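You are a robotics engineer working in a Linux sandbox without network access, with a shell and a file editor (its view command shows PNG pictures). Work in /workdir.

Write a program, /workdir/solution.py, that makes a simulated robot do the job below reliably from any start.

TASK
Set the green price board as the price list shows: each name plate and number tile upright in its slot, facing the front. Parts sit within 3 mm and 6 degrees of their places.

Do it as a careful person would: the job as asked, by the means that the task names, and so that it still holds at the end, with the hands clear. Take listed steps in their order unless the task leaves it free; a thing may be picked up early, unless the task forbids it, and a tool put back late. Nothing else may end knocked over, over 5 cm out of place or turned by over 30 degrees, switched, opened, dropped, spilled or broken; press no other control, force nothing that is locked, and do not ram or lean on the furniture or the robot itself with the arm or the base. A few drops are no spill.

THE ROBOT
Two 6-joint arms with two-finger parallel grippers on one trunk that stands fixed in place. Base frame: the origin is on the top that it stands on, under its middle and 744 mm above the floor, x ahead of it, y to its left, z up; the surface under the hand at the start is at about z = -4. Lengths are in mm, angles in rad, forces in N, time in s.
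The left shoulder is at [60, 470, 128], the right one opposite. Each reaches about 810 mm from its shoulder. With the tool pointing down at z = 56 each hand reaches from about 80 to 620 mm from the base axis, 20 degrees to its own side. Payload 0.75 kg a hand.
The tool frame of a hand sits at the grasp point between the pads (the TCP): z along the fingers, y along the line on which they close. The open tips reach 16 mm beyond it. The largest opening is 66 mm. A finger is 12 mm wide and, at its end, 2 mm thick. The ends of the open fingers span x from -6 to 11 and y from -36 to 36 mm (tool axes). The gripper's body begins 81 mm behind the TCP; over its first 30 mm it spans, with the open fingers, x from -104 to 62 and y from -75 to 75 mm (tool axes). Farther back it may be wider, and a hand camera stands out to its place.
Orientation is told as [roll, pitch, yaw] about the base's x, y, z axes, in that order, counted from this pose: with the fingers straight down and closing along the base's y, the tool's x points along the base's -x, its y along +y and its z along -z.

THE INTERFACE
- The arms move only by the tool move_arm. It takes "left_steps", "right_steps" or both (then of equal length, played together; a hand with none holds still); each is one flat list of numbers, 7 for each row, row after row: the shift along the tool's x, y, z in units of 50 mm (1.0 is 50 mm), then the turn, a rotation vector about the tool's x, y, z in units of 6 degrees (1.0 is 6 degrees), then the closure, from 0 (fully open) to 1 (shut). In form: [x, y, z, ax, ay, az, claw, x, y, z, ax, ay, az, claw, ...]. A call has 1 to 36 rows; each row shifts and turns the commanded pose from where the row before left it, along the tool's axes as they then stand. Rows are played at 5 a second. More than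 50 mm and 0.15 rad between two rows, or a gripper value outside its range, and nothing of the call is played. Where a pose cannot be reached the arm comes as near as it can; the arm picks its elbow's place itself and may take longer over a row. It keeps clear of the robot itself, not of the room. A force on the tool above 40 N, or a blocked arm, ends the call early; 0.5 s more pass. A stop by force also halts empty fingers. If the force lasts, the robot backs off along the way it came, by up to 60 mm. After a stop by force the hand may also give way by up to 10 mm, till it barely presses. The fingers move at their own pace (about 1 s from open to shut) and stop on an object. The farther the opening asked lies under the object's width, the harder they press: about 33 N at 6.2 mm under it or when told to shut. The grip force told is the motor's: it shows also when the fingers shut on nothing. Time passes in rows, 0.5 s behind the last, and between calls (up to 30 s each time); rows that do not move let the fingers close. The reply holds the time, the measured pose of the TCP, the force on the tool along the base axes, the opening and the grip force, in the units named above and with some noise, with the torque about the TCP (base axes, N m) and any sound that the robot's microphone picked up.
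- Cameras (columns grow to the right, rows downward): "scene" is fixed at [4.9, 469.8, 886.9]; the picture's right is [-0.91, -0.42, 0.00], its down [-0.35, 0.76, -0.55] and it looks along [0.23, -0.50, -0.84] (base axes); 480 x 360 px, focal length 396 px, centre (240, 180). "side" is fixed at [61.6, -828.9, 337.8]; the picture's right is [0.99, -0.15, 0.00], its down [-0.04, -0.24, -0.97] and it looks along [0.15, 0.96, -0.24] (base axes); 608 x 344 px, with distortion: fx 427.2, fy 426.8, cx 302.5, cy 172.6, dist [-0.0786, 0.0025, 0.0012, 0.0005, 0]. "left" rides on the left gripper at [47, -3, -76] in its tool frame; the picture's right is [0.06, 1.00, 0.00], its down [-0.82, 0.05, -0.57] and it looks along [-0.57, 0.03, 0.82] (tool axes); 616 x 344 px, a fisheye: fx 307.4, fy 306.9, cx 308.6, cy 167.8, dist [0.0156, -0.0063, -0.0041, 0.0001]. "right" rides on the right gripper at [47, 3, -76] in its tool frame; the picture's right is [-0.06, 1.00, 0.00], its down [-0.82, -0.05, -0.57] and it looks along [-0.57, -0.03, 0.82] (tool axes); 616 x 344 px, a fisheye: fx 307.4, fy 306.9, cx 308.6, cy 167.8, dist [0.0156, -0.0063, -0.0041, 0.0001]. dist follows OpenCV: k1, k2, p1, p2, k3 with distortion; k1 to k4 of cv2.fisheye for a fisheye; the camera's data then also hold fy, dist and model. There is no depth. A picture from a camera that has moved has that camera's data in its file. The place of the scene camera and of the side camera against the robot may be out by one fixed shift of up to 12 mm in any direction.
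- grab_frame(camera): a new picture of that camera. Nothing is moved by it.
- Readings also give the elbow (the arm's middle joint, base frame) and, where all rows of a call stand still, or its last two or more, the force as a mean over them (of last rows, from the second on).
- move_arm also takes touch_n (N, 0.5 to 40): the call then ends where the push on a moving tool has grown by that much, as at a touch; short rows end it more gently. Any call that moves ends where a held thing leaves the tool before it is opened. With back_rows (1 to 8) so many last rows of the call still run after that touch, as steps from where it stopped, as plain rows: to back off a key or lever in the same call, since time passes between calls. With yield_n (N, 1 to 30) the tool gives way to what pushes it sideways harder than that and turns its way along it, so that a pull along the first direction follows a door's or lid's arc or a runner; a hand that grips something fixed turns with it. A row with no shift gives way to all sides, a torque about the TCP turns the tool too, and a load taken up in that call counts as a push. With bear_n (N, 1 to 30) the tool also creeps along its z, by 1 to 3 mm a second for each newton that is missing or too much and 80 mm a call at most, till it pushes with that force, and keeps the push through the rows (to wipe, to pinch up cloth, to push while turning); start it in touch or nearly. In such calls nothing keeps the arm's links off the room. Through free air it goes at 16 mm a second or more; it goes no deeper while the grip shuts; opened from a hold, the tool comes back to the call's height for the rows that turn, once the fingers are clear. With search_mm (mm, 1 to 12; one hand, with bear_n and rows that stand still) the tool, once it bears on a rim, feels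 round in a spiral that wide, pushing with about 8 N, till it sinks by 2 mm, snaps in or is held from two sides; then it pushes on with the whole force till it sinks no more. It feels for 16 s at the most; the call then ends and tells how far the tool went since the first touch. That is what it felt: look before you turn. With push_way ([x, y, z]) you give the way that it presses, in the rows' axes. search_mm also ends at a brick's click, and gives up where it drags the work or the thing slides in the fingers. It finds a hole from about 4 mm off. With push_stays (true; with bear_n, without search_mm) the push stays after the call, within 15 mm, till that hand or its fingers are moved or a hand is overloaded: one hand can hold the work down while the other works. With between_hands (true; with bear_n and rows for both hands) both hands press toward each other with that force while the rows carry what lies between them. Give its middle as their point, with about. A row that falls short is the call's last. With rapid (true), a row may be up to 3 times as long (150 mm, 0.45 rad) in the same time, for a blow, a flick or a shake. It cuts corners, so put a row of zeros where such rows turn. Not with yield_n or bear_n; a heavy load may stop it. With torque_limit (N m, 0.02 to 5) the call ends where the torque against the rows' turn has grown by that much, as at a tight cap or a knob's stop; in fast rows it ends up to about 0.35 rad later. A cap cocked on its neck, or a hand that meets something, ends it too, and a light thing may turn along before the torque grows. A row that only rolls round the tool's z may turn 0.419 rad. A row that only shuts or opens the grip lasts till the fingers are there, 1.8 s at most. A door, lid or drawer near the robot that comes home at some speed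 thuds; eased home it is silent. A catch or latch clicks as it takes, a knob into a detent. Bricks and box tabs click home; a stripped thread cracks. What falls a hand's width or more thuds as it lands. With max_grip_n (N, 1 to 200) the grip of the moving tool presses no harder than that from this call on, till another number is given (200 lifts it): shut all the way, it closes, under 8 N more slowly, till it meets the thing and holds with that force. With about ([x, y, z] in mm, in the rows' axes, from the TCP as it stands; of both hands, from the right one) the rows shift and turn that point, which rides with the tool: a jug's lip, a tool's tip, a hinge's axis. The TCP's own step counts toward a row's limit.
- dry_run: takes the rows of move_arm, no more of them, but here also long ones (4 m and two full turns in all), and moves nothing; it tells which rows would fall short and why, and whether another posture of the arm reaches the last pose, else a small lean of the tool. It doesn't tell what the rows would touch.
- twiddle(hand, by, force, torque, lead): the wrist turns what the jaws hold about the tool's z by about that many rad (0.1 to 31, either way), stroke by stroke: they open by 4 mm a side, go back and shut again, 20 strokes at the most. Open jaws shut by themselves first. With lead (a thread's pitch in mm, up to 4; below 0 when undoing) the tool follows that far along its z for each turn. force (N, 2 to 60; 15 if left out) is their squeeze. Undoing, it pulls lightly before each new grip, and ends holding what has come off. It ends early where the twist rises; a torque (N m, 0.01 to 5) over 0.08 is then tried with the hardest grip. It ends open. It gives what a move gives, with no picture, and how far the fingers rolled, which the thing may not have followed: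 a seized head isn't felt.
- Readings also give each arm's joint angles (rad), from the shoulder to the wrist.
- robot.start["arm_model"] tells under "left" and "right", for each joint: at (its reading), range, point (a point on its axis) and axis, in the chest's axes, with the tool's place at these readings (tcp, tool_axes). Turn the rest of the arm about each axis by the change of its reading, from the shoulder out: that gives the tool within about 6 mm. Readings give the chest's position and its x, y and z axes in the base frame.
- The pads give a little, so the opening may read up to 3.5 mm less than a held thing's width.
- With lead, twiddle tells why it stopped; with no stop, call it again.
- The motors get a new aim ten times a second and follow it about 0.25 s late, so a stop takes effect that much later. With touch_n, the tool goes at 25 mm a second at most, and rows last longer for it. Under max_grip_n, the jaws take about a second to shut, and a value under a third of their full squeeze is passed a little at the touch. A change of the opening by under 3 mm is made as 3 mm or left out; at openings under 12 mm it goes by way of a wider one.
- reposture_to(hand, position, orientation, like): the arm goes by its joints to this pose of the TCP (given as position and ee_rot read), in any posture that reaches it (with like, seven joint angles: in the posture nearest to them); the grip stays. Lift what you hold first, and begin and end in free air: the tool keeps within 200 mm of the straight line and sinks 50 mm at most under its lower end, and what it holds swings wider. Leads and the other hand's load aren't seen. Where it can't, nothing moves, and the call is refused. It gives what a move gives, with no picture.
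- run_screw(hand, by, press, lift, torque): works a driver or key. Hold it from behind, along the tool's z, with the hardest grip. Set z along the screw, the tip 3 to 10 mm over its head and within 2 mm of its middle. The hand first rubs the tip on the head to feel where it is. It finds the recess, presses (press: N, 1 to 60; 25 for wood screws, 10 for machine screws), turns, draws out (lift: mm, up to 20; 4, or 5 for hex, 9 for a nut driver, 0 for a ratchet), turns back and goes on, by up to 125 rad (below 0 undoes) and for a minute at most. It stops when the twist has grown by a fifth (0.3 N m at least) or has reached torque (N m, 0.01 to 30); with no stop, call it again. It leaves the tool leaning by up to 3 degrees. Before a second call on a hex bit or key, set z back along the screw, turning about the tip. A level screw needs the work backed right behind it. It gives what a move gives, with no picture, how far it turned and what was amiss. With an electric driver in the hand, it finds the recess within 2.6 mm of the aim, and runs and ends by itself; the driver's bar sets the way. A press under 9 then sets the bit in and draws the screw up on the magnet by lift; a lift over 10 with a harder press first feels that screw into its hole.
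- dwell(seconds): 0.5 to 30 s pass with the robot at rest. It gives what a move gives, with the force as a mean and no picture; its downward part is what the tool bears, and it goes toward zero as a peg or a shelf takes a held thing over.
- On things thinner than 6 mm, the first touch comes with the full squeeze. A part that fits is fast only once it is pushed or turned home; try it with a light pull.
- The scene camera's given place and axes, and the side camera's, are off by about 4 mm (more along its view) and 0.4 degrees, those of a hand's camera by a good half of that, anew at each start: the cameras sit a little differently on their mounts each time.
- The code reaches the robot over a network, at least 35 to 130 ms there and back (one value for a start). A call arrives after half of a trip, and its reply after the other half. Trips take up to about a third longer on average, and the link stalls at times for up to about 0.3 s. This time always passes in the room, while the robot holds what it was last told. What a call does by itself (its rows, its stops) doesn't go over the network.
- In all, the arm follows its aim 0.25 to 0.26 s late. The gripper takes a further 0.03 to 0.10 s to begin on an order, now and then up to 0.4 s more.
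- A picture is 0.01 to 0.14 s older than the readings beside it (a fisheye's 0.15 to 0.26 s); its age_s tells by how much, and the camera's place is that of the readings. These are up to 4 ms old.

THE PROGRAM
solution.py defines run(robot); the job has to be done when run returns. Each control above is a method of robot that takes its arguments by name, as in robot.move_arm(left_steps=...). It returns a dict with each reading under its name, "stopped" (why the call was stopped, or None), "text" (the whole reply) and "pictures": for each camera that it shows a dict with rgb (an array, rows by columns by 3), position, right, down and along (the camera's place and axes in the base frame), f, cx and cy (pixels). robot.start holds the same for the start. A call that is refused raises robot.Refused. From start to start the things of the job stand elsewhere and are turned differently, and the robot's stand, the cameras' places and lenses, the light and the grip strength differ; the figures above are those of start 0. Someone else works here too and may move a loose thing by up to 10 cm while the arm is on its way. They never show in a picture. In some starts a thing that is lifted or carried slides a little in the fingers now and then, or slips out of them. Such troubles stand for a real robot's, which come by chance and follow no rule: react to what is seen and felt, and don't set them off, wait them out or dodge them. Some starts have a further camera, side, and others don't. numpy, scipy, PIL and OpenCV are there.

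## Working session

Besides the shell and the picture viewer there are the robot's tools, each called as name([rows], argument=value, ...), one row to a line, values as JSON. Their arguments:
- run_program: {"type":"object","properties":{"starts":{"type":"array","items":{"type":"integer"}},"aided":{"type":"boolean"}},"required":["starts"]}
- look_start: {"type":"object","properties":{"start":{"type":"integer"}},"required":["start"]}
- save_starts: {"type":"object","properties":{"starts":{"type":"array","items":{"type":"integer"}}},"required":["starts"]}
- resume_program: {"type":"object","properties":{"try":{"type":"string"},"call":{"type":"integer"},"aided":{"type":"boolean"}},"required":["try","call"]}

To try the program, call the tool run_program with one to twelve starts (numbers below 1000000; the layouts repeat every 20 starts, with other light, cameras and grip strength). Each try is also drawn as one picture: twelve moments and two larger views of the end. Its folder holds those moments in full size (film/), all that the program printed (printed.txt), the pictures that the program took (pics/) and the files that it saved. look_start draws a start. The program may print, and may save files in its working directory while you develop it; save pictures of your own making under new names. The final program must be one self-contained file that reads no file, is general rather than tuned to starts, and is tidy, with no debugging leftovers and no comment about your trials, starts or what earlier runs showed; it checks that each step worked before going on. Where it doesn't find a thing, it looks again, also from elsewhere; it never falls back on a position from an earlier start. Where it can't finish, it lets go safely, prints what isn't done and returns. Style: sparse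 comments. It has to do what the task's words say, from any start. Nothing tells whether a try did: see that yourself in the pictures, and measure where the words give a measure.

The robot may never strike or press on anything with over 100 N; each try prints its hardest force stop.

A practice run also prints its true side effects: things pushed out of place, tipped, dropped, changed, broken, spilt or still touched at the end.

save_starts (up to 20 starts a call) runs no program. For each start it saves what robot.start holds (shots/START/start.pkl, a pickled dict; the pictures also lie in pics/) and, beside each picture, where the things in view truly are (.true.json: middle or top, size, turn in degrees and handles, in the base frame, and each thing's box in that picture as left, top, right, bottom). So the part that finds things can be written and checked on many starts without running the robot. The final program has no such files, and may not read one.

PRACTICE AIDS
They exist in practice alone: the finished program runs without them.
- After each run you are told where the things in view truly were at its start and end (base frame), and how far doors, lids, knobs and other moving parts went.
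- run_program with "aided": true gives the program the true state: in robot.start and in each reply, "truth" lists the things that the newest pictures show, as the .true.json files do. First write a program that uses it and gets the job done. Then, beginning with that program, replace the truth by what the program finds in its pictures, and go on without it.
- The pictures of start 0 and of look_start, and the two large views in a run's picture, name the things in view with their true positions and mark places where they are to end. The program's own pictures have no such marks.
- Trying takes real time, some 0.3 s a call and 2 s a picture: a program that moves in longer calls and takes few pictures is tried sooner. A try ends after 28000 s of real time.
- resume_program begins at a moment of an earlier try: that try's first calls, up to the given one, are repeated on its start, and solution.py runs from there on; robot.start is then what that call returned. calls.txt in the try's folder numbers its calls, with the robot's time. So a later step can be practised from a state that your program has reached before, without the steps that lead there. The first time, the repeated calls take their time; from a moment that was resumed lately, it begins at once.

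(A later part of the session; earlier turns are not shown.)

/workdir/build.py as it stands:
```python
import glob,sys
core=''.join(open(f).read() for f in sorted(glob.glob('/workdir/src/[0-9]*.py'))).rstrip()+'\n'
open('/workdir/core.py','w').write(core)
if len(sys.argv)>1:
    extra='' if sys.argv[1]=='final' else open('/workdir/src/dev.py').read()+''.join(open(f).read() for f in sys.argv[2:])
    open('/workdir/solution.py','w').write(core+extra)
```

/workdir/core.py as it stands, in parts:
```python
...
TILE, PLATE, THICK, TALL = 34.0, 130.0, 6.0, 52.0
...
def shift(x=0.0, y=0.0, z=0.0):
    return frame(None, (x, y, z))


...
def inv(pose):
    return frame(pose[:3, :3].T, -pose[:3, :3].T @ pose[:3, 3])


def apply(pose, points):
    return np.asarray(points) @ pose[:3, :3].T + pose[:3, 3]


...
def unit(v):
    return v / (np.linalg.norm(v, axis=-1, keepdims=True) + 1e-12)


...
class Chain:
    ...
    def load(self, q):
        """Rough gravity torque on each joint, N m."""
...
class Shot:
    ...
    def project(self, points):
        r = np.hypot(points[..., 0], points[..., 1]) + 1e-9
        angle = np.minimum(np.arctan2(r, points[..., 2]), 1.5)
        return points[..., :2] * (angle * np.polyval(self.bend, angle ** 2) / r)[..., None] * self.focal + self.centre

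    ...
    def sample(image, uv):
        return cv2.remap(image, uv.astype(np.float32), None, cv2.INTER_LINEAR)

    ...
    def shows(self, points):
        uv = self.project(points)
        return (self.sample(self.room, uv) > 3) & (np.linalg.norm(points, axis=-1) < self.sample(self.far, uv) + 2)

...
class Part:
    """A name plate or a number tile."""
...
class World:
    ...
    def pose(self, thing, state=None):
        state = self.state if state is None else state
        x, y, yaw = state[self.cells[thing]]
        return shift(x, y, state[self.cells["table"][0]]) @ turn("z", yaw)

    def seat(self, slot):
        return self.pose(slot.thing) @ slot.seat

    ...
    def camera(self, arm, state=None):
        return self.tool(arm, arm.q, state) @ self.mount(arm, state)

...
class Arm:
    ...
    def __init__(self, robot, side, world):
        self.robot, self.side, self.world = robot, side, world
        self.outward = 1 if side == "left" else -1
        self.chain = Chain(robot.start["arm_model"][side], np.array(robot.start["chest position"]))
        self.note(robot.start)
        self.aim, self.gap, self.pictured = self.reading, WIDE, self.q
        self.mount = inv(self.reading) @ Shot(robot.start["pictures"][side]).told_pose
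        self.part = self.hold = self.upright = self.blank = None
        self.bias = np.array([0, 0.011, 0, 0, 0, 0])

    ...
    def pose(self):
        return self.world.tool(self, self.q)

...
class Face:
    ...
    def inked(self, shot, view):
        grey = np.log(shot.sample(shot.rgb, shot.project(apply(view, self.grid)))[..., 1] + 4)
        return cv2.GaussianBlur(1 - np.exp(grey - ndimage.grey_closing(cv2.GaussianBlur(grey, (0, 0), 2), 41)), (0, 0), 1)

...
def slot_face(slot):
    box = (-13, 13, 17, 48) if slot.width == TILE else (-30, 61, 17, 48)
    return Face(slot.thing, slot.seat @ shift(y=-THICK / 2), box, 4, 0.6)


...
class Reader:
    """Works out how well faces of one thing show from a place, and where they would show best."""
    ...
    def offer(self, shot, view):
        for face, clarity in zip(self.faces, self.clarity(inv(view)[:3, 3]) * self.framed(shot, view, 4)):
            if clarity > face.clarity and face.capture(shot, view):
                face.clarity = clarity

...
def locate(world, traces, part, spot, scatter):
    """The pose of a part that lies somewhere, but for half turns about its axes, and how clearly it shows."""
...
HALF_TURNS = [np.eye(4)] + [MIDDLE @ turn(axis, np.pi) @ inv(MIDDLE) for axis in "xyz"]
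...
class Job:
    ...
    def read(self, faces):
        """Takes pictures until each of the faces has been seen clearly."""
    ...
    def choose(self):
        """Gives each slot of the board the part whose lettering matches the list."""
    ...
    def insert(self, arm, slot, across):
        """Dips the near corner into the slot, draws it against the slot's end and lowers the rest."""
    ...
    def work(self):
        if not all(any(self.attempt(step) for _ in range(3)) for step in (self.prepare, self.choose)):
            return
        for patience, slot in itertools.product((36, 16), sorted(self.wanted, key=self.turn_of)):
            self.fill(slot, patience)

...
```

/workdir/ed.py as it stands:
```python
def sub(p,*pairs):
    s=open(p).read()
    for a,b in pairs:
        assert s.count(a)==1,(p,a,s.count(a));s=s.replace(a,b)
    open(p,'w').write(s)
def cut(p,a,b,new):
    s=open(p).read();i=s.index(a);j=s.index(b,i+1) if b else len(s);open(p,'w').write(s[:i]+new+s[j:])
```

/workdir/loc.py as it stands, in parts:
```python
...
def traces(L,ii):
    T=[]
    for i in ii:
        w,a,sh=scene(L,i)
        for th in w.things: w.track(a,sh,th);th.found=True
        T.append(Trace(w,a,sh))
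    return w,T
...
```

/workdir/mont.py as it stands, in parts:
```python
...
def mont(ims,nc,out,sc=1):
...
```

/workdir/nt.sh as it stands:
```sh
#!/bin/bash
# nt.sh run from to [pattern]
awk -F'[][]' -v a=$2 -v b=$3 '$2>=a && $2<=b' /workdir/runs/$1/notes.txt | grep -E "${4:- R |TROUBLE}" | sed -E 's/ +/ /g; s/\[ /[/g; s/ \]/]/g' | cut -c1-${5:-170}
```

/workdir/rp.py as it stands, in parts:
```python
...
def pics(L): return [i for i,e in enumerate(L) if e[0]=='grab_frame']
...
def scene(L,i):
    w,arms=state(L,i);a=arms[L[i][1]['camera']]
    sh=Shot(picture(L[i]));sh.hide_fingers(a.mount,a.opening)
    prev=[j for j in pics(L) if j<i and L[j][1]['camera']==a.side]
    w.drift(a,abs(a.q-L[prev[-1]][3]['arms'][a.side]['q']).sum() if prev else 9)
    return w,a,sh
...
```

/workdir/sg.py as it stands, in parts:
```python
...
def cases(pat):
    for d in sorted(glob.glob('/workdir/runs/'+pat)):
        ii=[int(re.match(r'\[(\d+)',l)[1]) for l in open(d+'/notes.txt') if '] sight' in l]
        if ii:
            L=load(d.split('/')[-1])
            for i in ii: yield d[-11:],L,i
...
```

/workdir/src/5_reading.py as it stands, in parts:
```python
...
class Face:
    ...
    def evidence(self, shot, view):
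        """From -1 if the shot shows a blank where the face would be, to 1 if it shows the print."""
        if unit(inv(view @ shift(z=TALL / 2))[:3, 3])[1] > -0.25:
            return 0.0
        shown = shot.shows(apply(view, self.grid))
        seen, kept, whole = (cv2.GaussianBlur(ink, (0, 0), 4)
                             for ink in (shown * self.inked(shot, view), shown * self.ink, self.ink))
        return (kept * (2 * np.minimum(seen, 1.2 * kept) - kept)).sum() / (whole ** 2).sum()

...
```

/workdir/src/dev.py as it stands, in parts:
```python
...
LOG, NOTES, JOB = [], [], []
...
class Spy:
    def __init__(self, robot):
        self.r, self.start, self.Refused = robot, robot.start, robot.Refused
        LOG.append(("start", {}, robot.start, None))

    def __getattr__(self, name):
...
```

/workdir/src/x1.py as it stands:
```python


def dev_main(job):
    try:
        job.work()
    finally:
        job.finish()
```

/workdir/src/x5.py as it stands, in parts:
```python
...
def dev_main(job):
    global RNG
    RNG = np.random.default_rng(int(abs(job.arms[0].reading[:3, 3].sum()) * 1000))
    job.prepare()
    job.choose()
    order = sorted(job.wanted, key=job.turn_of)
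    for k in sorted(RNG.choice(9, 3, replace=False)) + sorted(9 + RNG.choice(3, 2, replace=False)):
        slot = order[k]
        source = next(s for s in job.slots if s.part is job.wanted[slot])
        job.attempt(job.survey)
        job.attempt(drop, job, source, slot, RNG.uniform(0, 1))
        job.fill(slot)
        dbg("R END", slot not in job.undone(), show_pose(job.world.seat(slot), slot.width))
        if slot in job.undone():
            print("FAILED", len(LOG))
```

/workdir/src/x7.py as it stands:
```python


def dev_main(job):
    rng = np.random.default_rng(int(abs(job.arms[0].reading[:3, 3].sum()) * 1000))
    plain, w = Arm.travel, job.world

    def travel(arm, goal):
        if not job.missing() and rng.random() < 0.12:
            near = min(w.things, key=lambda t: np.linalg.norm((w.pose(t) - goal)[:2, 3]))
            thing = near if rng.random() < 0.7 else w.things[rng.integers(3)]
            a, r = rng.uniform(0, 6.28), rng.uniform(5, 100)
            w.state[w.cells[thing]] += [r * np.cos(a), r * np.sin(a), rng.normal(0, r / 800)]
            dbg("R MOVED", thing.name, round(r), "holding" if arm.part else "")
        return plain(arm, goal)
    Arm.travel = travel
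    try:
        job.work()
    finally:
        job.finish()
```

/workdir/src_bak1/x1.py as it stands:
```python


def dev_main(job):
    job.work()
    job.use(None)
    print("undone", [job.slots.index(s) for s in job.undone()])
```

run_program(starts=[201,212,213,214,215,216,217,218,219], aided=true)

```text
start 201: the program ran to its end; ended at 595 s after 353 calls; force stops 0; side effects: none; picture: runs/028_start201/film.png
truly, at the start (base frame, mm): price board middle [268.0, 47.0, 52.0], turned -109.0 degrees; kiwi name plate middle [379.0, 380.0, 55.0], turned -78.0 degrees; number zero tile middle [93.0, -187.0, 25.0], turned -84.0 degrees; number seven tile middle [190.0, -222.0, 45.0], turned -84.0 degrees; number five tile middle [149.0, -273.0, 35.0], turned -84.0 degrees; avocado name plate middle [244.0, 351.0, 25.0], turned -78.0 degrees; number one tile middle [103.0, -278.0, 25.0], turned -84.0 degrees; number four tile middle [144.0, -228.0, 35.0], turned -84.0 degrees; number eight tile middle [195.0, -268.0, 45.0], turned -84.0 degrees; lime name plate middle [289.0, 360.0, 35.0], turned -78.0 degrees; number zero tile middle [98.0, -233.0, 25.0], turned -84.0 degrees; number five tile middle [154.0, -319.0, 35.0], turned -84.0 degrees; number nine tile middle [200.0, -314.0, 45.0], turned -84.0 degrees; number six tile middle [184.0, -177.0, 45.0], turned -84.0 degrees; price list middle [512.0, -39.0, 124.0], turned -95.0 degrees; number three tile middle [139.0, -182.0, 35.0], turned -84.0 degrees
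truly, at the end (base frame, mm): price board middle [268.0, 47.0, 52.0], turned -109.0 degrees; kiwi name plate middle [249.0, 144.0, 30.0], turned -109.0 degrees; number zero tile middle [212.0, 34.0, 30.0], turned -109.0 degrees; number seven tile middle [194.0, -18.0, 30.0], turned -109.0 degrees; number five tile middle [288.0, -51.0, 94.0], turned -108.0 degrees; avocado name plate middle [296.0, 128.0, 62.0], turned -109.0 degrees; number one tile middle [259.0, 18.0, 62.0], turned -108.0 degrees; number four tile middle [241.0, -35.0, 62.0], turned -108.0 degrees; number eight tile middle [228.0, -75.0, 62.0], turned -108.0 degrees; lime name plate middle [343.0, 113.0, 94.0], turned -109.0 degrees; number zero tile middle [306.0, 3.0, 94.0], turned -109.0 degrees; number five tile middle [180.0, -59.0, 30.0], turned -109.0 degrees; number nine tile middle [275.0, -91.0, 94.0], turned -109.0 degrees; lemon name plate middle [334.0, 370.0, 45.0], turned -78.0 degrees; plate holder middle [312.0, 365.0, 16.0], turned -78.0 degrees; number two tile middle [109.0, -324.0, 25.0], turned -83.0 degrees
The price board is set.
calls 354 cpu 39

start 212: the program ran to its end; ended at 588 s after 351 calls; force stops 0; side effects: none; picture: runs/028_start212/film.png
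truly, at the start (base frame, mm): price board middle [366.0, 72.0, 51.0], turned -79.0 degrees; kiwi name plate middle [320.0, 359.0, 54.0], turned -106.0 degrees; number zero tile middle [331.0, -205.0, 24.0], turned -79.0 degrees; number seven tile middle [430.0, -231.0, 44.0], turned -79.0 degrees; number five tile middle [394.0, -286.0, 34.0], turned -79.0 degrees; avocado name plate middle [187.0, 398.0, 24.0], turned -106.0 degrees; number one tile middle [349.0, -295.0, 24.0], turned -79.0 degrees; number four tile middle [385.0, -241.0, 34.0], turned -79.0 degrees; number eight tile middle [439.0, -277.0, 44.0], turned -79.0 degrees; lime name plate middle [232.0, 385.0, 34.0], turned -106.0 degrees; number zero tile middle [340.0, -250.0, 24.0], turned -79.0 degrees; number five tile middle [404.0, -331.0, 34.0], turned -79.0 degrees; number nine tile middle [449.0, -322.0, 44.0], turned -79.0 degrees; number three tile middle [376.0, -196.0, 34.0], turned -79.0 degrees; number six tile middle [421.0, -186.0, 44.0], turned -79.0 degrees; tile holder middle [390.0, -263.0, 10.0], turned -79.0 degrees
truly, at the end (base frame, mm): price board middle [366.0, 72.0, 51.0], turned -79.0 degrees; kiwi name plate middle [301.0, 148.0, 29.0], turned -79.0 degrees; number zero tile middle [323.0, 33.0, 29.0], turned -79.0 degrees; number seven tile middle [333.0, -22.0, 29.0], turned -79.0 degrees; number five tile middle [431.0, -2.0, 93.0], turned -79.0 degrees; avocado name plate middle [351.0, 157.0, 61.0], turned -79.0 degrees; number one tile middle [372.0, 43.0, 61.0], turned -79.0 degrees; number four tile middle [383.0, -12.0, 61.0], turned -79.0 degrees; number eight tile middle [390.0, -53.0, 61.0], turned -79.0 degrees; lime name plate middle [399.0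, 167.0, 93.0], turned -79.0 degrees; number zero tile middle [421.0, 53.0, 93.0], turned -79.0 degrees; number five tile middle [341.0, -63.0, 29.0], turned -79.0 degrees; number nine tile middle [439.0, -44.0, 93.0], turned -79.0 degrees; lemon name plate middle [276.0, 372.0, 44.0], turned -106.0 degrees; plate holder middle [254.0, 379.0, 15.0], turned -106.0 degrees; number two tile middle [358.0, -340.0, 24.0], turned -79.0 degrees
The price board is set.
calls 352 cpu 39

start 213: the program ran to its end; ended at 592 s after 366 calls; force stops 0; side effects: none; picture: runs/028_start213/film.png
truly, at the start (base frame, mm): price board middle [324.0, 28.0, 58.0], turned -89.0 degrees; kiwi name plate middle [327.0, 380.0, 61.0], turned -59.0 degrees; number zero tile middle [116.0, -162.0, 31.0], turned -84.0 degrees; number seven tile middle [213.0, -198.0, 51.0], turned -84.0 degrees; number five tile middle [172.0, -249.0, 41.0], turned -84.0 degrees; avocado name plate middle [208.0, 310.0, 31.0], turned -59.0 degrees; number one tile middle [126.0, -253.0, 31.0], turned -84.0 degrees; number four tile middle [167.0, -203.0, 41.0], turned -84.0 degrees; number eight tile middle [217.0, -244.0, 51.0], turned -84.0 degrees; lime name plate middle [248.0, 333.0, 41.0], turned -59.0 degrees; number zero tile middle [121.0, -208.0, 31.0], turned -84.0 degrees; number five tile middle [176.0, -294.0, 41.0], turned -84.0 degrees; number nine tile middle [222.0, -290.0, 51.0], turned -84.0 degrees; number six tile middle [208.0, -152.0, 51.0], turned -84.0 degrees; price list middle [577.0, -18.0, 130.0], turned -88.0 degrees; number three tile middle [162.0, -157.0, 41.0], turned -84.0 degrees
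truly, at the end (base frame, mm): price board middle [324.0, 28.0, 58.0], turned -89.0 degrees; kiwi name plate middle [272.0, 114.0, 36.0], turned -89.0 degrees; number zero tile middle [374.0, -1.0, 100.0], turned -90.0 degrees; number seven tile middle [275.0, -59.0, 36.0], turned -89.0 degrees; number five tile middle [375.0, -57.0, 100.0], turned -89.0 degrees; avocado name plate middle [323.0, 114.0, 68.0], turned -89.0 degrees; number one tile middle [324.0, -3.0, 68.0], turned -89.0 degrees; number four tile middle [325.0, -58.0, 68.0], turned -89.0 degrees; number eight tile middle [325.0, -100.0, 68.0], turned -89.0 degrees; lime name plate middle [372.0, 115.0, 100.0], turned -89.0 degrees; number zero tile middle [274.0, -3.0, 36.0], turned -89.0 degrees; number five tile middle [275.0, -101.0, 36.0], turned -89.0 degrees; number nine tile middle [375.0, -99.0, 100.0], turned -89.0 degrees; lemon name plate middle [287.0, 357.0, 51.0], turned -59.0 degrees; plate holder middle [268.0, 345.0, 22.0], turned -59.0 degrees; number two tile middle [131.0, -300.0, 31.0], turned -84.0 degrees
332 advance [4] it is not seated
The price board is set.
calls 367 cpu 43

start 214: the program ran to its end; ended at 600 s after 359 calls; force stops 0; side effects: none; picture: runs/028_start214/film.png
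truly, at the start (base frame, mm): price board middle [303.0, 13.0, 52.0], turned -100.0 degrees; kiwi name plate middle [386.0, 333.0, 55.0], turned -91.0 degrees; number zero tile middle [343.0, -278.0, 25.0], turned -86.0 degrees; number seven tile middle [438.0, -317.0, 45.0], turned -86.0 degrees; number five tile middle [396.0, -366.0, 35.0], turned -86.0 degrees; avocado name plate middle [248.0, 335.0, 25.0], turned -91.0 degrees; number one tile middle [350.0, -370.0, 25.0], turned -86.0 degrees; number four tile middle [392.0, -320.0, 35.0], turned -86.0 degrees; number eight tile middle [442.0, -362.0, 45.0], turned -86.0 degrees; lime name plate middle [294.0, 334.0, 35.0], turned -91.0 degrees; number zero tile middle [346.0, -324.0, 25.0], turned -86.0 degrees; number five tile middle [399.0, -412.0, 35.0], turned -86.0 degrees; number nine tile middle [445.0, -408.0, 45.0], turned -86.0 degrees; price list middle [610.0, 4.0, 125.0], turned -82.0 degrees; number three tile middle [389.0, -274.0, 35.0], turned -86.0 degrees; number six tile middle [435.0, -271.0, 45.0], turned -86.0 degrees
truly, at the end (base frame, mm): price board middle [303.0, 13.0, 52.0], turned -100.0 degrees; kiwi name plate middle [269.0, 107.0, 30.0], turned -100.0 degrees; number zero tile middle [248.0, -7.0, 30.0], turned -100.0 degrees; number seven tile middle [238.0, -62.0, 30.0], turned -100.0 degrees; number five tile middle [337.0, -80.0, 94.0], turned -100.0 degrees; avocado name plate middle [319.0, 98.0, 62.0], turned -100.0 degrees; number one tile middle [297.0, -16.0, 62.0], turned -100.0 degrees; number four tile middle [288.0, -72.0, 62.0], turned -101.0 degrees; number eight tile middle [280.0, -112.0, 62.0], turned -100.0 degrees; lime name plate middle [368.0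, 89.0, 94.0], turned -101.0 degrees; number zero tile middle [347.0, -25.0, 94.0], turned -100.0 degrees; number five tile middle [231.0, -104.0, 30.0], turned -101.0 degrees; number nine tile middle [329.0, -122.0, 94.0], turned -101.0 degrees; number two tile middle [353.0, -415.0, 25.0], turned -86.0 degrees; lemon name plate middle [340.0, 334.0, 45.0], turned -91.0 degrees; plate holder middle [317.0, 334.0, 16.0], turned -91.0 degrees
300 advance [0] it is not seated
The price board is set.
calls 360 cpu 43

start 215: the program ran to its end; ended at 1038 s after 556 calls; force stops 0; side effects: none; picture: runs/028_start215/film.png
truly, at the start (base frame, mm): price board middle [304.0, 65.0, 50.0], turned 93.0 degrees; kiwi name plate middle [362.0, 368.0, 53.0], turned -88.0 degrees; number zero tile middle [223.0, -179.0, 23.0], turned -94.0 degrees; number seven tile middle [312.0, -231.0, 43.0], turned -94.0 degrees; number five tile middle [263.0, -274.0, 33.0], turned -94.0 degrees; avocado name plate middle [224.0, 363.0, 23.0], turned -88.0 degrees; number one tile middle [217.0, -271.0, 23.0], turned -94.0 degrees; number four tile middle [266.0, -228.0, 33.0], turned -94.0 degrees; number eight tile middle [309.0, -277.0, 43.0], turned -94.0 degrees; lime name plate middle [270.0, 365.0, 33.0], turned -88.0 degrees; number zero tile middle [220.0, -225.0, 23.0], turned -94.0 degrees; number five tile middle [260.0, -320.0, 33.0], turned -94.0 degrees; number nine tile middle [306.0, -323.0, 43.0], turned -94.0 degrees; price list middle [498.0, 42.0, 123.0], turned -89.0 degrees; number six tile middle [315.0, -185.0, 43.0], turned -94.0 degrees; number three tile middle [269.0, -182.0, 33.0], turned -94.0 degrees
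truly, at the end (base frame, mm): price board middle [304.0, 65.0, 50.0], turned 93.0 degrees; kiwi name plate middle [358.0, -17.0, 28.0], turned 93.0 degrees; number zero tile middle [352.0, 98.0, 28.0], turned 93.0 degrees; number seven tile middle [349.0, 154.0, 28.0], turned 93.0 degrees; number five tile middle [249.0, 149.0, 92.0], turned 93.0 degrees; avocado name plate middle [308.0, -20.0, 60.0], turned 93.0 degrees; number one tile middle [302.0, 95.0, 60.0], turned 93.0 degrees; number four tile middle [299.0, 152.0, 60.0], turned 93.0 degrees; number eight tile middle [297.0, 194.0, 60.0], turned 93.0 degrees; lime name plate middle [258.0, -22.0, 92.0], turned 93.0 degrees; number zero tile middle [252.0, 93.0, 92.0], turned 93.0 degrees; number five tile middle [347.0, 196.0, 28.0], turned 93.0 degrees; number nine tile middle [247.0, 191.0, 92.0], turned 93.0 degrees; lemon name plate middle [316.0, 366.0, 43.0], turned -88.0 degrees; plate holder middle [293.0, 366.0, 14.0], turned -88.0 degrees; number two tile middle [213.0, -317.0, 23.0], turned -94.0 degrees
The price board is set.
calls 557 cpu 53

start 216: the program ran to its end; ended at 565 s after 333 calls; force stops 0; side effects: none; picture: runs/028_start216/film.png
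truly, at the start (base frame, mm): price board middle [313.0, 82.0, 58.0], turned -94.0 degrees; kiwi name plate middle [376.0, 371.0, 61.0], turned -82.0 degrees; number zero tile middle [289.0, -148.0, 31.0], turned -117.0 degrees; number seven tile middle [350.0, -230.0, 51.0], turned -117.0 degrees; number five tile middle [289.0, -250.0, 41.0], turned -117.0 degrees; avocado name plate middle [240.0, 351.0, 31.0], turned -82.0 degrees; number one tile middle [248.0, -230.0, 31.0], turned -117.0 degrees; number four tile middle [309.0, -209.0, 41.0], turned -117.0 degrees; number eight tile middle [330.0, -271.0, 51.0], turned -117.0 degrees; lime name plate middle [285.0, 358.0, 41.0], turned -82.0 degrees; number zero tile middle [268.0, -189.0, 31.0], turned -117.0 degrees; number five tile middle [268.0, -292.0, 41.0], turned -117.0 degrees; number nine tile middle [309.0, -312.0, 51.0], turned -117.0 degrees; number three tile middle [330.0, -168.0, 41.0], turned -117.0 degrees; number six tile middle [371.0, -189.0, 51.0], turned -117.0 degrees; tile holder middle [299.0, -230.0, 17.0], turned -117.0 degrees
truly, at the end (base frame, mm): price board middle [313.0, 82.0, 58.0], turned -94.0 degrees; kiwi name plate middle [269.0, 171.0, 36.0], turned -94.0 degrees; number zero tile middle [261.0, 55.0, 36.0], turned -94.0 degrees; number seven tile middle [257.0, 0.0, 36.0], turned -94.0 degrees; number five tile middle [255.0, -42.0, 36.0], turned -94.0 degrees; avocado name plate middle [319.0, 168.0, 68.0], turned -94.0 degrees; number one tile middle [311.0, 52.0, 68.0], turned -94.0 degrees; number four tile middle [307.0, -4.0, 68.0], turned -94.0 degrees; number eight tile middle [304.0, -46.0, 68.0], turned -94.0 degrees; lime name plate middle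 [368.0, 165.0, 100.0], turned -94.0 degrees; number zero tile middle [361.0, 48.0, 100.0], turned -94.0 degrees; number five tile middle [357.0, -7.0, 100.0], turned -94.0 degrees; number nine tile middle [354.0, -49.0, 100.0], turned -94.0 degrees; lemon name plate middle [331.0, 364.0, 51.0], turned -82.0 degrees; plate holder middle [308.0, 361.0, 22.0], turned -82.0 degrees; number two tile middle [227.0, -271.0, 31.0], turned -117.0 degrees
The price board is set.
calls 334 cpu 38

start 217: the program ran to its end; ended at 548 s after 348 calls; force stops 0; side effects: none; picture: runs/028_start217/film.png
truly, at the start (base frame, mm): price board middle [291.0, 41.0, 55.0], turned -82.0 degrees; kiwi name plate middle [345.0, 357.0, 58.0], turned -86.0 degrees; number zero tile middle [205.0, -209.0, 28.0], turned -90.0 degrees; number seven tile middle [297.0, -256.0, 48.0], turned -90.0 degrees; number five tile middle [251.0, -301.0, 38.0], turned -90.0 degrees; avocado name plate middle [207.0, 347.0, 28.0], turned -86.0 degrees; number one tile middle [205.0, -301.0, 28.0], turned -90.0 degrees; number four tile middle [251.0, -255.0, 38.0], turned -90.0 degrees; number eight tile middle [297.0, -302.0, 48.0], turned -90.0 degrees; lime name plate middle [253.0, 350.0, 38.0], turned -86.0 degrees; number zero tile middle [205.0, -255.0, 28.0], turned -90.0 degrees; number five tile middle [251.0, -347.0, 38.0], turned -90.0 degrees; number nine tile middle [297.0, -348.0, 48.0], turned -90.0 degrees; price list middle [530.0, 101.0, 127.0], turned -86.0 degrees; number six tile middle [297.0, -210.0, 48.0], turned -90.0 degrees; number three tile middle [251.0, -209.0, 38.0], turned -90.0 degrees
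truly, at the end (base frame, mm): price board middle [291.0, 41.0, 55.0], turned -82.0 degrees; kiwi name plate middle [229.0, 119.0, 33.0], turned -82.0 degrees; number zero tile middle [345.0, 18.0, 97.0], turned -82.0 degrees; number seven tile middle [254.0, -52.0, 33.0], turned -82.0 degrees; number five tile middle [260.0, -93.0, 33.0], turned -82.0 degrees; avocado name plate middle [278.0, 126.0, 65.0], turned -82.0 degrees; number one tile middle [295.0, 11.0, 65.0], turned -82.0 degrees; number four tile middle [303.0, -44.0, 65.0], turned -82.0 degrees; number eight tile middle [310.0, -86.0, 65.0], turned -82.0 degrees; lime name plate middle [328.0, 134.0, 97.0], turned -82.0 degrees; number zero tile middle [246.0, 4.0, 33.0], turned -82.0 degrees; number five tile middle [353.0, -37.0, 97.0], turned -82.0 degrees; number nine tile middle [359.0, -78.0, 97.0], turned -82.0 degrees; lemon name plate middle [299.0, 353.0, 48.0], turned -86.0 degrees; plate holder middle [276.0, 352.0, 19.0], turned -86.0 degrees; number two tile middle [205.0, -348.0, 28.0], turned -90.0 degrees
The price board is set.
calls 349 cpu 36

start 218: the program ran to its end; ended at 567 s after 337 calls; force stops 0; side effects: none; picture: runs/028_start218/film.png
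truly, at the start (base frame, mm): price board middle [370.0, 57.0, 52.0], turned -85.0 degrees; kiwi name plate middle [453.0, 340.0, 55.0], turned -114.0 degrees; number zero tile middle [217.0, -228.0, 25.0], turned -88.0 degrees; number seven tile middle [310.0, -271.0, 45.0], turned -88.0 degrees; number five tile middle [266.0, -318.0, 35.0], turned -88.0 degrees; avocado name plate middle [327.0, 396.0, 25.0], turned -114.0 degrees; number one tile middle [220.0, -320.0, 25.0], turned -88.0 degrees; number four tile middle [264.0, -272.0, 35.0], turned -88.0 degrees; number eight tile middle [312.0, -317.0, 45.0], turned -88.0 degrees; lime name plate middle [369.0, 377.0, 35.0], turned -114.0 degrees; number zero tile middle [218.0, -274.0, 25.0], turned -88.0 degrees; number five tile middle [267.0, -364.0, 35.0], turned -88.0 degrees; number nine tile middle [313.0, -362.0, 45.0], turned -88.0 degrees; number six tile middle [309.0, -225.0, 45.0], turned -88.0 degrees; number three tile middle [263.0, -226.0, 35.0], turned -88.0 degrees; tile holder middle [265.0, -295.0, 11.0], turned -88.0 degrees
truly, at the end (base frame, mm): price board middle [370.0, 57.0, 52.0], turned -85.0 degrees; kiwi name plate middle [313.0, 138.0, 30.0], turned -85.0 degrees; number zero tile middle [323.0, 22.0, 30.0], turned -85.0 degrees; number seven tile middle [327.0, -33.0, 30.0], turned -85.0 degrees; number five tile middle [427.0, -25.0, 94.0], turned -85.0 degrees; avocado name plate middle [363.0, 143.0, 62.0], turned -85.0 degrees; number one tile middle [372.0, 27.0, 62.0], turned -85.0 degrees; number four tile middle [377.0, -29.0, 62.0], turned -85.0 degrees; number eight tile middle [381.0, -71.0, 62.0], turned -85.0 degrees; lime name plate middle [412.0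, 147.0, 94.0], turned -85.0 degrees; number zero tile middle [423.0, 32.0, 94.0], turned -85.0 degrees; number five tile middle [331.0, -75.0, 30.0], turned -85.0 degrees; number nine tile middle [431.0, -67.0, 94.0], turned -85.0 degrees; lemon name plate middle [411.0, 358.0, 45.0], turned -114.0 degrees; number two tile middle [221.0, -366.0, 25.0], turned -88.0 degrees; plate holder middle [390.0, 368.0, 16.0], turned -114.0 degrees
The price board is set.
calls 338 cpu 35

start 219: the program ran to its end; ended at 781 s after 407 calls; force stops 0; side effects: none; picture: runs/028_start219/film.png
truly, at the start (base frame, mm): price board middle [348.0, 34.0, 57.0], turned -107.0 degrees; kiwi name plate middle [462.0, 383.0, 60.0], turned -69.0 degrees; number zero tile middle [271.0, -210.0, 30.0], turned -104.0 degrees; number seven tile middle [349.0, -277.0, 50.0], turned -104.0 degrees; number five tile middle [294.0, -311.0, 40.0], turned -104.0 degrees; avocado name plate middle [333.0, 334.0, 30.0], turned -69.0 degrees; number one tile middle [249.0, -300.0, 30.0], turned -104.0 degrees; number four tile middle [305.0, -266.0, 40.0], turned -104.0 degrees; number eight tile middle [338.0, -322.0, 50.0], turned -104.0 degrees; lime name plate middle [376.0, 350.0, 40.0], turned -69.0 degrees; number zero tile middle [260.0, -255.0, 30.0], turned -104.0 degrees; number five tile middle [283.0, -355.0, 40.0], turned -104.0 degrees; number nine tile middle [328.0, -366.0, 50.0], turned -104.0 degrees; number three tile middle [316.0, -221.0, 40.0], turned -104.0 degrees; number six tile middle [360.0, -232.0, 50.0], turned -104.0 degrees; number two tile middle [238.0, -344.0, 30.0], turned -104.0 degrees
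truly, at the end (base frame, mm): price board middle [348.0, 34.0, 57.0], turned -107.0 degrees; kiwi name plate middle [326.0, 131.0, 35.0], turned -107.0 degrees; number zero tile middle [387.0, -9.0, 99.0], turned -107.0 degrees; number seven tile middle [276.0, -34.0, 35.0], turned -107.0 degrees; number five tile middle [371.0, -62.0, 99.0], turned -107.0 degrees; avocado name plate middle [374.0, 117.0, 67.0], turned -107.0 degrees; number one tile middle [339.0, 6.0, 67.0], turned -107.0 degrees; number four tile middle [323.0, -48.0, 67.0], turned -106.0 degrees; number eight tile middle [312.0, -88.0, 67.0], turned -107.0 degrees; lime name plate middle [421.0, 103.0, 99.0], turned -107.0 degrees; number zero tile middle [291.0, 19.0, 35.0], turned -107.0 degrees; number five tile middle [263.0, -74.0, 35.0], turned -107.0 degrees; number nine tile middle [360.0, -102.0, 99.0], turned -107.0 degrees; lemon name plate middle [419.0, 366.0, 50.0], turned -69.0 degrees; number two tile middle [238.0, -344.0, 30.0], turned -104.0 degrees; plate holder middle [398.0, 358.0, 21.0], turned -69.0 degrees
50 advance [1] it slipped from the fingers
125 advance [1] it is not seated
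The price board is set.
calls 408 cpu 55
```

```bash
cd /workdir && ./nt.sh 028_start213 315 345 " R |TROUBLE|edge_on"; ./nt.sh 028_start214 280 310 " R |TROUBLE|edge_on"; ./nt.sh 028_start219 45 135; sed -n 28,34p runs/026_start201/calls.txt | cut -c1-100; python3 - <<'EOF'
import pickle,sys
sys.path.insert(0,'/workdir')
from ed import *
m=pickle.load(open('shots/1/start.pkl','rb'))['arm_model']
import json,numpy as np
open('src/am.py','w').write('\nARM_MODEL = '+json.dumps(m,default=lambda v:np.asarray(v).tolist())+'\n')
sub('src/dev.py',('''        LOG.append(("start", {}, robot.start, None))
''','''        if "left" not in self.start.get("pictures", {}):
            self.start = dict(self.start, pictures={c: robot.grab_frame(camera=c)["pictures"][c] for c in ("left", "right")})
            self.start.setdefault("arm_model", ARM_MODEL)
        LOG.append(("start", {}, self.start, None))
'''))
EOF
python3 build.py dev src/x1.py src/am.py
```

```text
[319] edge_on True [-0.6 -1.9] 2.2 True
[331] edge_on False [-0.7 0.1] -0.2 False
[331] attempt TROUBLE advance [4] it is not seated
[339] R locate 0.7 [324.5 114.6 67.3] tilt 1 yaw -89 up[-0. 0. 1.] true avocado name [-1.5 -0.6 0.7] tilt 0 yaw -89.0
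[339] way_round R [1.4 1.1 -0.2 0.] True
[283] seize R left o5.0 True pad [-40.4 0. 34.5] F[0.3 -0.3 1.2]
[288] edge_on True [0.7 0.1] 0.6 True
[299] edge_on False [-0.6 -0.2] 0.0 False
[299] attempt TROUBLE advance [0] it is not seated
[307] R locate 0.6 [270.4 110.4 31.6] tilt 180 yaw -100 up[0. 0. -1.] true kiwi name pl [-1.4 -3.4 -1.6] tilt 0 yaw -100.0
[307] way_round R [1.1 0.1 -0.6 -0.8] False
[47] seize R right o5.0 True pad [0.1 -0. 31.9] F[-0.2 -1. 1.4]
[49] attempt TROUBLE advance [1] it slipped from the fingers
[59] R locate 6.2 [240.2 58.9 0.2] tilt 90 yaw -31 up[-0. 1. -0.] true number zero [-4.2 -5.9 -0.2] tilt 90 yaw -31.0
[59] way_round R [3.2 -0. -1.1 0.] False
[68] R locate 12.9 [240.2 59.3 0.2] tilt 90 yaw 149 up[0. 1. -0.] true number zero [-4.2 -6.3 -0.2] tilt 90 yaw -31.0
[68] way_round R [6.8 0. -1.9 -0.] False
[68] picks R 231 left span 52.0 upright False pad [0. 0. 26.] z [-0. 0. -1.] gap 63.0
[80] creep R miss [-0.6 1.2 -2.1] F[-0.7 -0.2 11.2]
[81] seize R left o51.0 False pad [1.6 -2. 26.] F[0.5 1.3 9.9]
[86] sight R off [0. -0. -0. -0. 0. -0.] [318. -0.3 308.6] tilt 90 yaw 89 up[-0.7 -0.7 -0.] true number zero [-4. -9.7 -0.6] tilt 91 yaw 89.0
[92] seize R right o5.0 False pad [-2.6 -0. 13.5] F[4. 2.9 2.7]
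[99] way_round R [7.6 0. -1.9 -0.] True
[99] sight R off [-0.6 0.2 -0. 0.2 -0.1 -0.1] [219. -0.2 311.2] tilt 45 yaw 105 up[-0.6 0.3 0.7] true number zero [-2. -7.8 0.8] tilt 45 yaw 105.0
[105] seize R left o5.0 True pad [-1.2 0. 33.4] F[0.9 -2.3 0.4]
[124] attempt TROUBLE advance [1] it is not seated
[132] R locate 0.8 [295.9 26.6 36.3] tilt 179 yaw 73 up[-0. 0. -1.] true number zero [-4.9 -6.6 -1.3] tilt 0 yaw -107.0
[132] way_round R [1.1 -0.4 0.1 -0.7] False
28 58.4 s move_arm
29 58.4 s grab_frame
30 64.3 s move_arm
31 67.5 s move_arm
32 67.5 s grab_frame
33 73.1 s move_arm
34 73.2 s grab_frame
```

```bash
cd /workdir && sed -n 1,14p loc.py; cat > ev.py <<'EOF'
"""ev.py RUN CALL SLOT ...: rectified faces of a seated part in the last 4 pictures"""
from loc import *
ims=[]
for run,i,k in zip(*[iter(sys.argv[1:])]*3):
    L=load(run);ii=[j for j in pics(L) if j<=int(i)][-4:];w,T=traces(L,ii);slot=w.slots[int(k)];f=slot_face(slot)
    for t in T:
        for h in (0,1):
            view=inv(t.camera)@w.seat(slot)@HALF_TURNS[h]@shift(y=-3)
            if unit(inv(view@shift(z=26))[:3,3])[1]>-.25: continue
            P=apply(view,f.grid);rgb=t.shot.sample(t.shot.rgb,t.shot.project(P));sh=t.shot.shows(P);ink=np.clip(f.inked(t.shot,view)*400,0,255)
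            im=np.vstack([rgb[...,::-1],np.dstack([ink*sh,ink*sh,ink*sh+90*~sh])]).astype(np.uint8)
            ims.append(cv2.copyMakeBorder(im,0,0,0,200-im.shape[1],0))
mont(ims,8,'v/m.png',1)
EOF
python3 ev.py 028_start213 339 4 028_start214 307 0 025_start66 483 4 028_start219 132 1
```

```text
from dr import *
import time
def wire(im,sh,view,wd,off=(0,0),sc=1):
    c=corners([-wd/2,wd/2],[-3,3],[0,52])
    for i in range(8):
        for b in(1,2,4):
            if not i&b:
                uv=sh.project(apply(view,np.linspace(c[i],c[i|b],8)))
                cv2.polylines(im,[np.round(((uv-off+.5)*sc-.5)*8).astype(np.int32)],False,(255,0,255),1,cv2.LINE_AA,3)
def panel(tr,P,wd,c):
    u=np.round(tr.shot.project(apply(inv(tr.camera),c)));off=u-[99.5,84.5]
    a=cv2.getRectSubPix(tr.shot.rgb[...,::-1].astype(np.uint8),(200,170),tuple(map(float,u)))
    b=cv2.getRectSubPix((128+45*tr.odds).astype(np.uint8),(200,170),tuple(map(float,u)))
    wire(a,tr.shot,inv(tr.camera)@P,wd,off);return [a,b]
```

View /workdir/v/m.png

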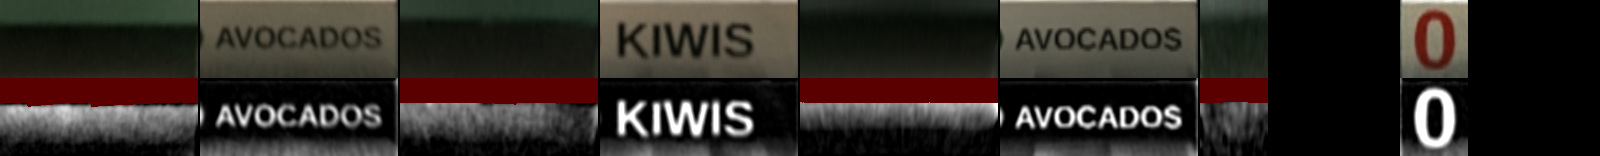

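resume_program(try="026_start201", call=31, aided=true)

```text
start 201: the program crashed; ended at 68 s after 0 calls; force stops 0; side effects: none; picture: runs/029_start201/film.png
truly, at the start (base frame, mm): price board middle [268.0, 47.0, 52.0], turned -109.0 degrees; kiwi name plate middle [379.0, 380.0, 55.0], turned -78.0 degrees; number zero tile middle [93.0, -187.0, 25.0], turned -84.0 degrees; number seven tile middle [190.0, -222.0, 45.0], turned -84.0 degrees; number five tile middle [149.0, -273.0, 35.0], turned -84.0 degrees; avocado name plate middle [244.0, 351.0, 25.0], turned -78.0 degrees; number one tile middle [103.0, -278.0, 25.0], turned -84.0 degrees; number four tile middle [144.0, -228.0, 35.0], turned -84.0 degrees; number eight tile middle [195.0, -268.0, 45.0], turned -84.0 degrees; lime name plate middle [289.0, 360.0, 35.0], turned -78.0 degrees; number zero tile middle [98.0, -233.0, 25.0], turned -84.0 degrees; number five tile middle [154.0, -319.0, 35.0], turned -84.0 degrees; number nine tile middle [200.0, -314.0, 45.0], turned -84.0 degrees; number six tile middle [184.0, -177.0, 45.0], turned -84.0 degrees; price list middle [512.0, -39.0, 124.0], turned -95.0 degrees; number three tile middle [139.0, -182.0, 35.0], turned -84.0 degrees
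truly, at the end (base frame, mm): price board middle [200.0, 68.0, 52.0], turned -108.0 degrees; kiwi name plate middle [379.0, 380.0, 55.0], turned -78.0 degrees; number zero tile middle [93.0, -187.0, 25.0], turned -84.0 degrees; number seven tile middle [190.0, -222.0, 45.0], turned -84.0 degrees; number five tile middle [149.0, -273.0, 35.0], turned -84.0 degrees; avocado name plate middle [244.0, 351.0, 25.0], turned -78.0 degrees; number one tile middle [103.0, -278.0, 25.0], turned -84.0 degrees; number four tile middle [144.0, -228.0, 35.0], turned -84.0 degrees; number eight tile middle [195.0, -268.0, 45.0], turned -84.0 degrees; lime name plate middle [289.0, 360.0, 35.0], turned -78.0 degrees; number zero tile middle [98.0, -233.0, 25.0], turned -84.0 degrees; number five tile middle [154.0, -319.0, 35.0], turned -84.0 degrees; number nine tile middle [200.0, -314.0, 45.0], turned -84.0 degrees; lemon name plate middle [334.0, 370.0, 45.0], turned -78.0 degrees; plate holder middle [312.0, 365.0, 16.0], turned -78.0 degrees; number two tile middle [109.0, -324.0, 25.0], turned -84.0 degrees
88, in _run_code
          ~~~~~~~~~~~~~~^^^^^^^^^^^^^^^
  File "<frozen runpy>", line 294, in run_path
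  File "<frozen runpy>", line 98, in _run_module_code
  File "<frozen runpy>", line 88, in _run_code
  File "solution.py", line 1993, in <module>
    ARM_MODEL = {"left": {"at": [1.06709, 0.4393, 0.0, 0.80652, 0.0, 1.91061, 1.0664], "range": [[-3.05433, 3.05433], [-1.81514, 1.22173], [0.0, 0.0], [0.03491, 3.10669], [-3.05433, 3.05433], [-1.8326, 2.19911], [-3.05433, 3.05433]], "point": [[60.0, 470.0, -48.0], [60.0, 470.0, 0.0], [60.0, 470.0, 0.0], [147.6, 311.1, 246.2], [239.1, 145.1, 310.1], [284.8, 62.1, 342.0], [284.1, 63.4, 237.3]], "axis": [[0.0, 0.0, -1.0], [0.8758, 0.4827, 0.0], [0.0, 0.0, 0.0], [0.8758, 0.4827, 0.0], [-0.4575, 0.8299, -0.3193], [0.8758, 0.4827, 0.0], [0.0072, -0.013, 0.9999]], "slides": [false, false, false, false, false, false, false], "tcp": [283.5, 64.7, 142.3], "tool_axes": [[-1.0, -0.0002, 0.0064], [-0.0001, 0.9999, 0.013], [-0.0064, 0.013, -0.9999]]}, "right": {"at": [0.85556, 0.00436, 0.0, 1.26309, 0.0014, 1.88181, 0.85382], "range": [[-3.05433, 3.05433], [-1.81514, 1.22173], [0.0, 0.0], [0.03491, 3.10669], [-3.05433, 3.05433], [-1.8326, 2.19911], [-3.05433, 3.05433]], "point": [[60.0, -470.0, -48.0], [60.0, -470.0, 0.0], [60.0, -470.0, 0.0], [99.9, -424.0, 299.8], [225.1, -279.9, 359.5], [287.7, -207.9, 389.3], [287.0, -208.4, 284.6]], "axis": [[0.0, 0.0, 1.0], [-0.755, 0.6558, 0.0], [0.0, 0.0, 0.0], [-0.755, 0.6558, 0.0], [0.6259, 0.7205, 0.2985], [-0.7552, 0.6554, 0.0013], [-0.0061, -0.005, -1.0]], "slides": [false, false, false, false, false, false, false], "tcp": [286.5, -208.9, 189.6], "tool_axes": [[-1.0, -0.0014, 0.0053], [-0.0014, 1.0, -0.005], [-0.0053, -0.005, -1.0]]}}
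                                                                                                                                                                                                                                                                                                                                                                                                                                                                                                                                                                                                ^^^^^
NameError: name 'false' is not defined. Did you mean: 'False'?
```

```bash
cd /workdir && sed -i 's/false/False/g' src/am.py && cat > wr.py <<'EOF'
"""cache (face, shots, views) for logged searches"""
from loc import *
import re
NAMES='zero zero one two three four five five six seven eight nine avocado lime lemon kiwi'.split()
out=[]
for d in sum((sorted(glob.glob('runs/'+p)) for p in sys.argv[2:]),[]):
    N=open(d+'/notes.txt').read().splitlines();C=[]
    for l in N:
        m=re.match(r'\[(\d+)\] R locate (\S+) \[(.*?)\].* true (?:number )?(\w+).*?\[(.*?)\]',l)
        if m and np.linalg.norm(np.array(m[5].split(),float))<22: C.append((int(m[1]),np.array(m[3].split(),float),m[4]))
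    if not C: continue
    L=load(d[5:]);end=int(re.match(r'\[(\d+)',[l for l in N if '] choose' in l][0])[1]);F={}
    for i in [j for j in pics(L) if 16<j<=end]:
        w,a,sh=scene(L,i);w.state=L[i+1][3]['x'].copy()
        for t in (w.tiles,w.plates):
            if t.found:
                fs=F.setdefault(t.name,[slot_face(s) for s in t.slots])
                for f in fs: f.thing=t
                Reader(w,fs).offer(sh,inv(w.camera(a))@w.pose(t))
    F=F['tile holder']+F['plate holder']
    for i,spot,name in C:
        ii=[j for j in pics(L) if j<=i][-4:];w,T=traces(L,ii);f=F[NAMES.index(name)];p=Part(TILE if NAMES.index(name)<12 else PLATE)
        P,s=locate(w,T,p,spot,130);V=[]
        for t in T:
            for h in range(4):
                view=inv(t.camera)@P@HALF_TURNS[h]@shift(y=-3)
                if unit(inv(view@shift(z=26))[:3,3])[1]<=-.25:
                    G=apply(view,f.grid);V.append((h,t.shot.shows(G),f.inked(t.shot,view),t.shot.sample(t.shot.rgb,t.shot.project(G)).astype(np.uint8)))
        out.append((d[5:8]+d[14:],i,name,f.ink,V,[(P@h)[2,2] for h in HALF_TURNS]))
pickle.dump(out,open(sys.argv[1],'wb'))
EOF
export OMP_NUM_THREADS=1; python3 wr.py /tmp/wa.pkl '023_*' '028_*' & python3 wr.py /tmp/wb.pkl '022_*' '025_start66' '024_*'; wait
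cat > /tmp/c.py <<'EOF'
import pickle,numpy as np,cv2
np.set_printoptions(precision=1,suppress=True)
D=pickle.load(open('/tmp/wa.pkl','rb'))+pickle.load(open('/tmp/wb.pkl','rb'))
def old(ink,sh,s):
    seen,kept,whole=(cv2.GaussianBlur(v.astype(np.float32),(0,0),4) for v in (sh*s,sh*ink,ink));return (kept*(2*np.minimum(seen,1.2*kept)-kept)).sum()/(whole**2).sum()
def new(ink,sh,s):
    for ax in (1,0): s=s-np.percentile(s,10,ax,keepdims=True).clip(0)
    return old(ink,sh,s)
if __name__=='__main__':
  print(len(D))
  for r,i,n,ink,V,up in D:
    o=[]
    for fn in (old,new):
        c=np.zeros(4)
        for h,sh,s,_ in V: c[h]+=fn(ink,sh,s)
        o.append(c)
    b=o[0].argmax();o=[c[np.arange(4)^b] for c in o];m=[c[0]-c[1:].max() for c in o]
    if min(m)<0.7 and max(o[0].max(),o[1].max())>0.1: print(r,i,n,*o)
EOF
python3 /tmp/c.py
```

```text
122
02342 282 avocado [ 1.1  0.  -2.4  0. ] [ 0.7  0.  -2.4  0. ]
02347 138 eight [ 0.7  0.  -0.   0. ] [ 0.6  0.  -0.   0. ]
028213 339 avocado [ 1.3  1.2 -0.2  0. ] [ 1.3 -0.3 -0.6 -0.6]
02240 180 eight [ 0.8 -0.4  0.1 -0.7] [ 0.8 -0.5  0.1 -0.8]
02249 61 seven [ 0.8 -0.5  0.3 -0.9] [ 0.7 -0.6  0.1 -1. ]
02566 147 one [ 0.4 -1.7 -0.1 -1.8] [ 0.2 -1.8 -0.3 -1.8]
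02566 483 avocado [ 0.9  0.6 -0.7 -0.9] [ 0.9 -0.7 -0.7 -0.9]
```

```bash
cd /workdir && cat > /tmp/e.py <<'EOF'
import sys; sys.path.insert(0,'/workdir')
from ed import *
sub('src/5_reading.py',
('''        shown = shot.shows(apply(view, self.grid))
        seen, kept, whole = (cv2.GaussianBlur(ink, (0, 0), 4)
                             for ink in (shown * self.inked(shot, view), shown * self.ink, self.ink))
''','''        shown, seen = shot.shows(apply(view, self.grid)), self.inked(shot, view)
        # What runs right across the face is shadow.
        for axis in (1, 0):
            seen -= np.percentile(seen, 10, axis, keepdims=True).clip(0)
        seen, kept, whole = (cv2.GaussianBlur(ink, (0, 0), 4) for ink in (shown * seen, shown * self.ink, self.ink))
'''))
EOF
python3 /tmp/e.py; python3 build.py dev src/x1.py src/am.py
```

```text
(no output)
```

resume_program(try="026_start201", call=31, aided=true)

```text
start 201: the program ran to its end; ended at 691 s after 362 calls; force stops 0; side effects: none; picture: runs/030_start201/film.png
truly, at the start (base frame, mm): price board middle [268.0, 47.0, 52.0], turned -109.0 degrees; kiwi name plate middle [379.0, 380.0, 55.0], turned -78.0 degrees; number zero tile middle [93.0, -187.0, 25.0], turned -84.0 degrees; number seven tile middle [190.0, -222.0, 45.0], turned -84.0 degrees; number five tile middle [149.0, -273.0, 35.0], turned -84.0 degrees; avocado name plate middle [244.0, 351.0, 25.0], turned -78.0 degrees; number one tile middle [103.0, -278.0, 25.0], turned -84.0 degrees; number four tile middle [144.0, -228.0, 35.0], turned -84.0 degrees; number eight tile middle [195.0, -268.0, 45.0], turned -84.0 degrees; lime name plate middle [289.0, 360.0, 35.0], turned -78.0 degrees;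 number zero tile middle [98.0, -233.0, 25.0], turned -84.0 degrees; number five tile middle [154.0, -319.0, 35.0], turned -84.0 degrees; number nine tile middle [200.0, -314.0, 45.0], turned -84.0 degrees; number six tile middle [184.0, -177.0, 45.0], turned -84.0 degrees; price list middle [512.0, -39.0, 124.0], turned -95.0 degrees; number three tile middle [139.0, -182.0, 35.0], turned -84.0 degrees
truly, at the end (base frame, mm): price board middle [199.0, 68.0, 52.0], turned -108.0 degrees; kiwi name plate middle [179.0, 166.0, 30.0], turned -108.0 degrees; number zero tile middle [238.0, 24.0, 94.0], turned -108.0 degrees; number seven tile middle [125.0, 2.0, 30.0], turned -108.0 degrees; number five tile middle [112.0, -38.0, 30.0], turned -108.0 degrees; avocado name plate middle [226.0, 150.0, 62.0], turned -108.0 degrees; number one tile middle [190.0, 40.0, 62.0], turned -108.0 degrees; number four tile middle [173.0, -13.0, 62.0], turned -108.0 degrees; number eight tile middle [160.0, -54.0, 62.0], turned -108.0 degrees; lime name plate middle [274.0, 135.0, 94.0], turned -108.0 degrees; number zero tile middle [143.0, 55.0, 30.0], turned -108.0 degrees; number five tile middle [220.0, -29.0, 94.0], turned -108.0 degrees; number nine tile middle [208.0, -69.0, 94.0], turned -108.0 degrees; lemon name plate middle [334.0, 370.0, 45.0], turned -78.0 degrees; plate holder middle [312.0, 365.0, 16.0], turned -78.0 degrees; number two tile middle [109.0, -324.0, 25.0], turned -84.0 degrees
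The price board is set.
calls 361 cpu 46
```

```bash
cd /workdir && python3 - <<'EOF'
a=open('src/x5.py').read();b=open('src/x7.py').read()
b=b.replace('def dev_main(job):','def mover(job):').split('    try:\n        job.work()')[0].replace('0.12','0.05')
open('src/x9.py','w').write(b+a.replace('    job.choose()\n','    job.choose()\n    mover(job)\n'))
EOF
python3 build.py dev src/x9.py
```

```text
(no output)
```

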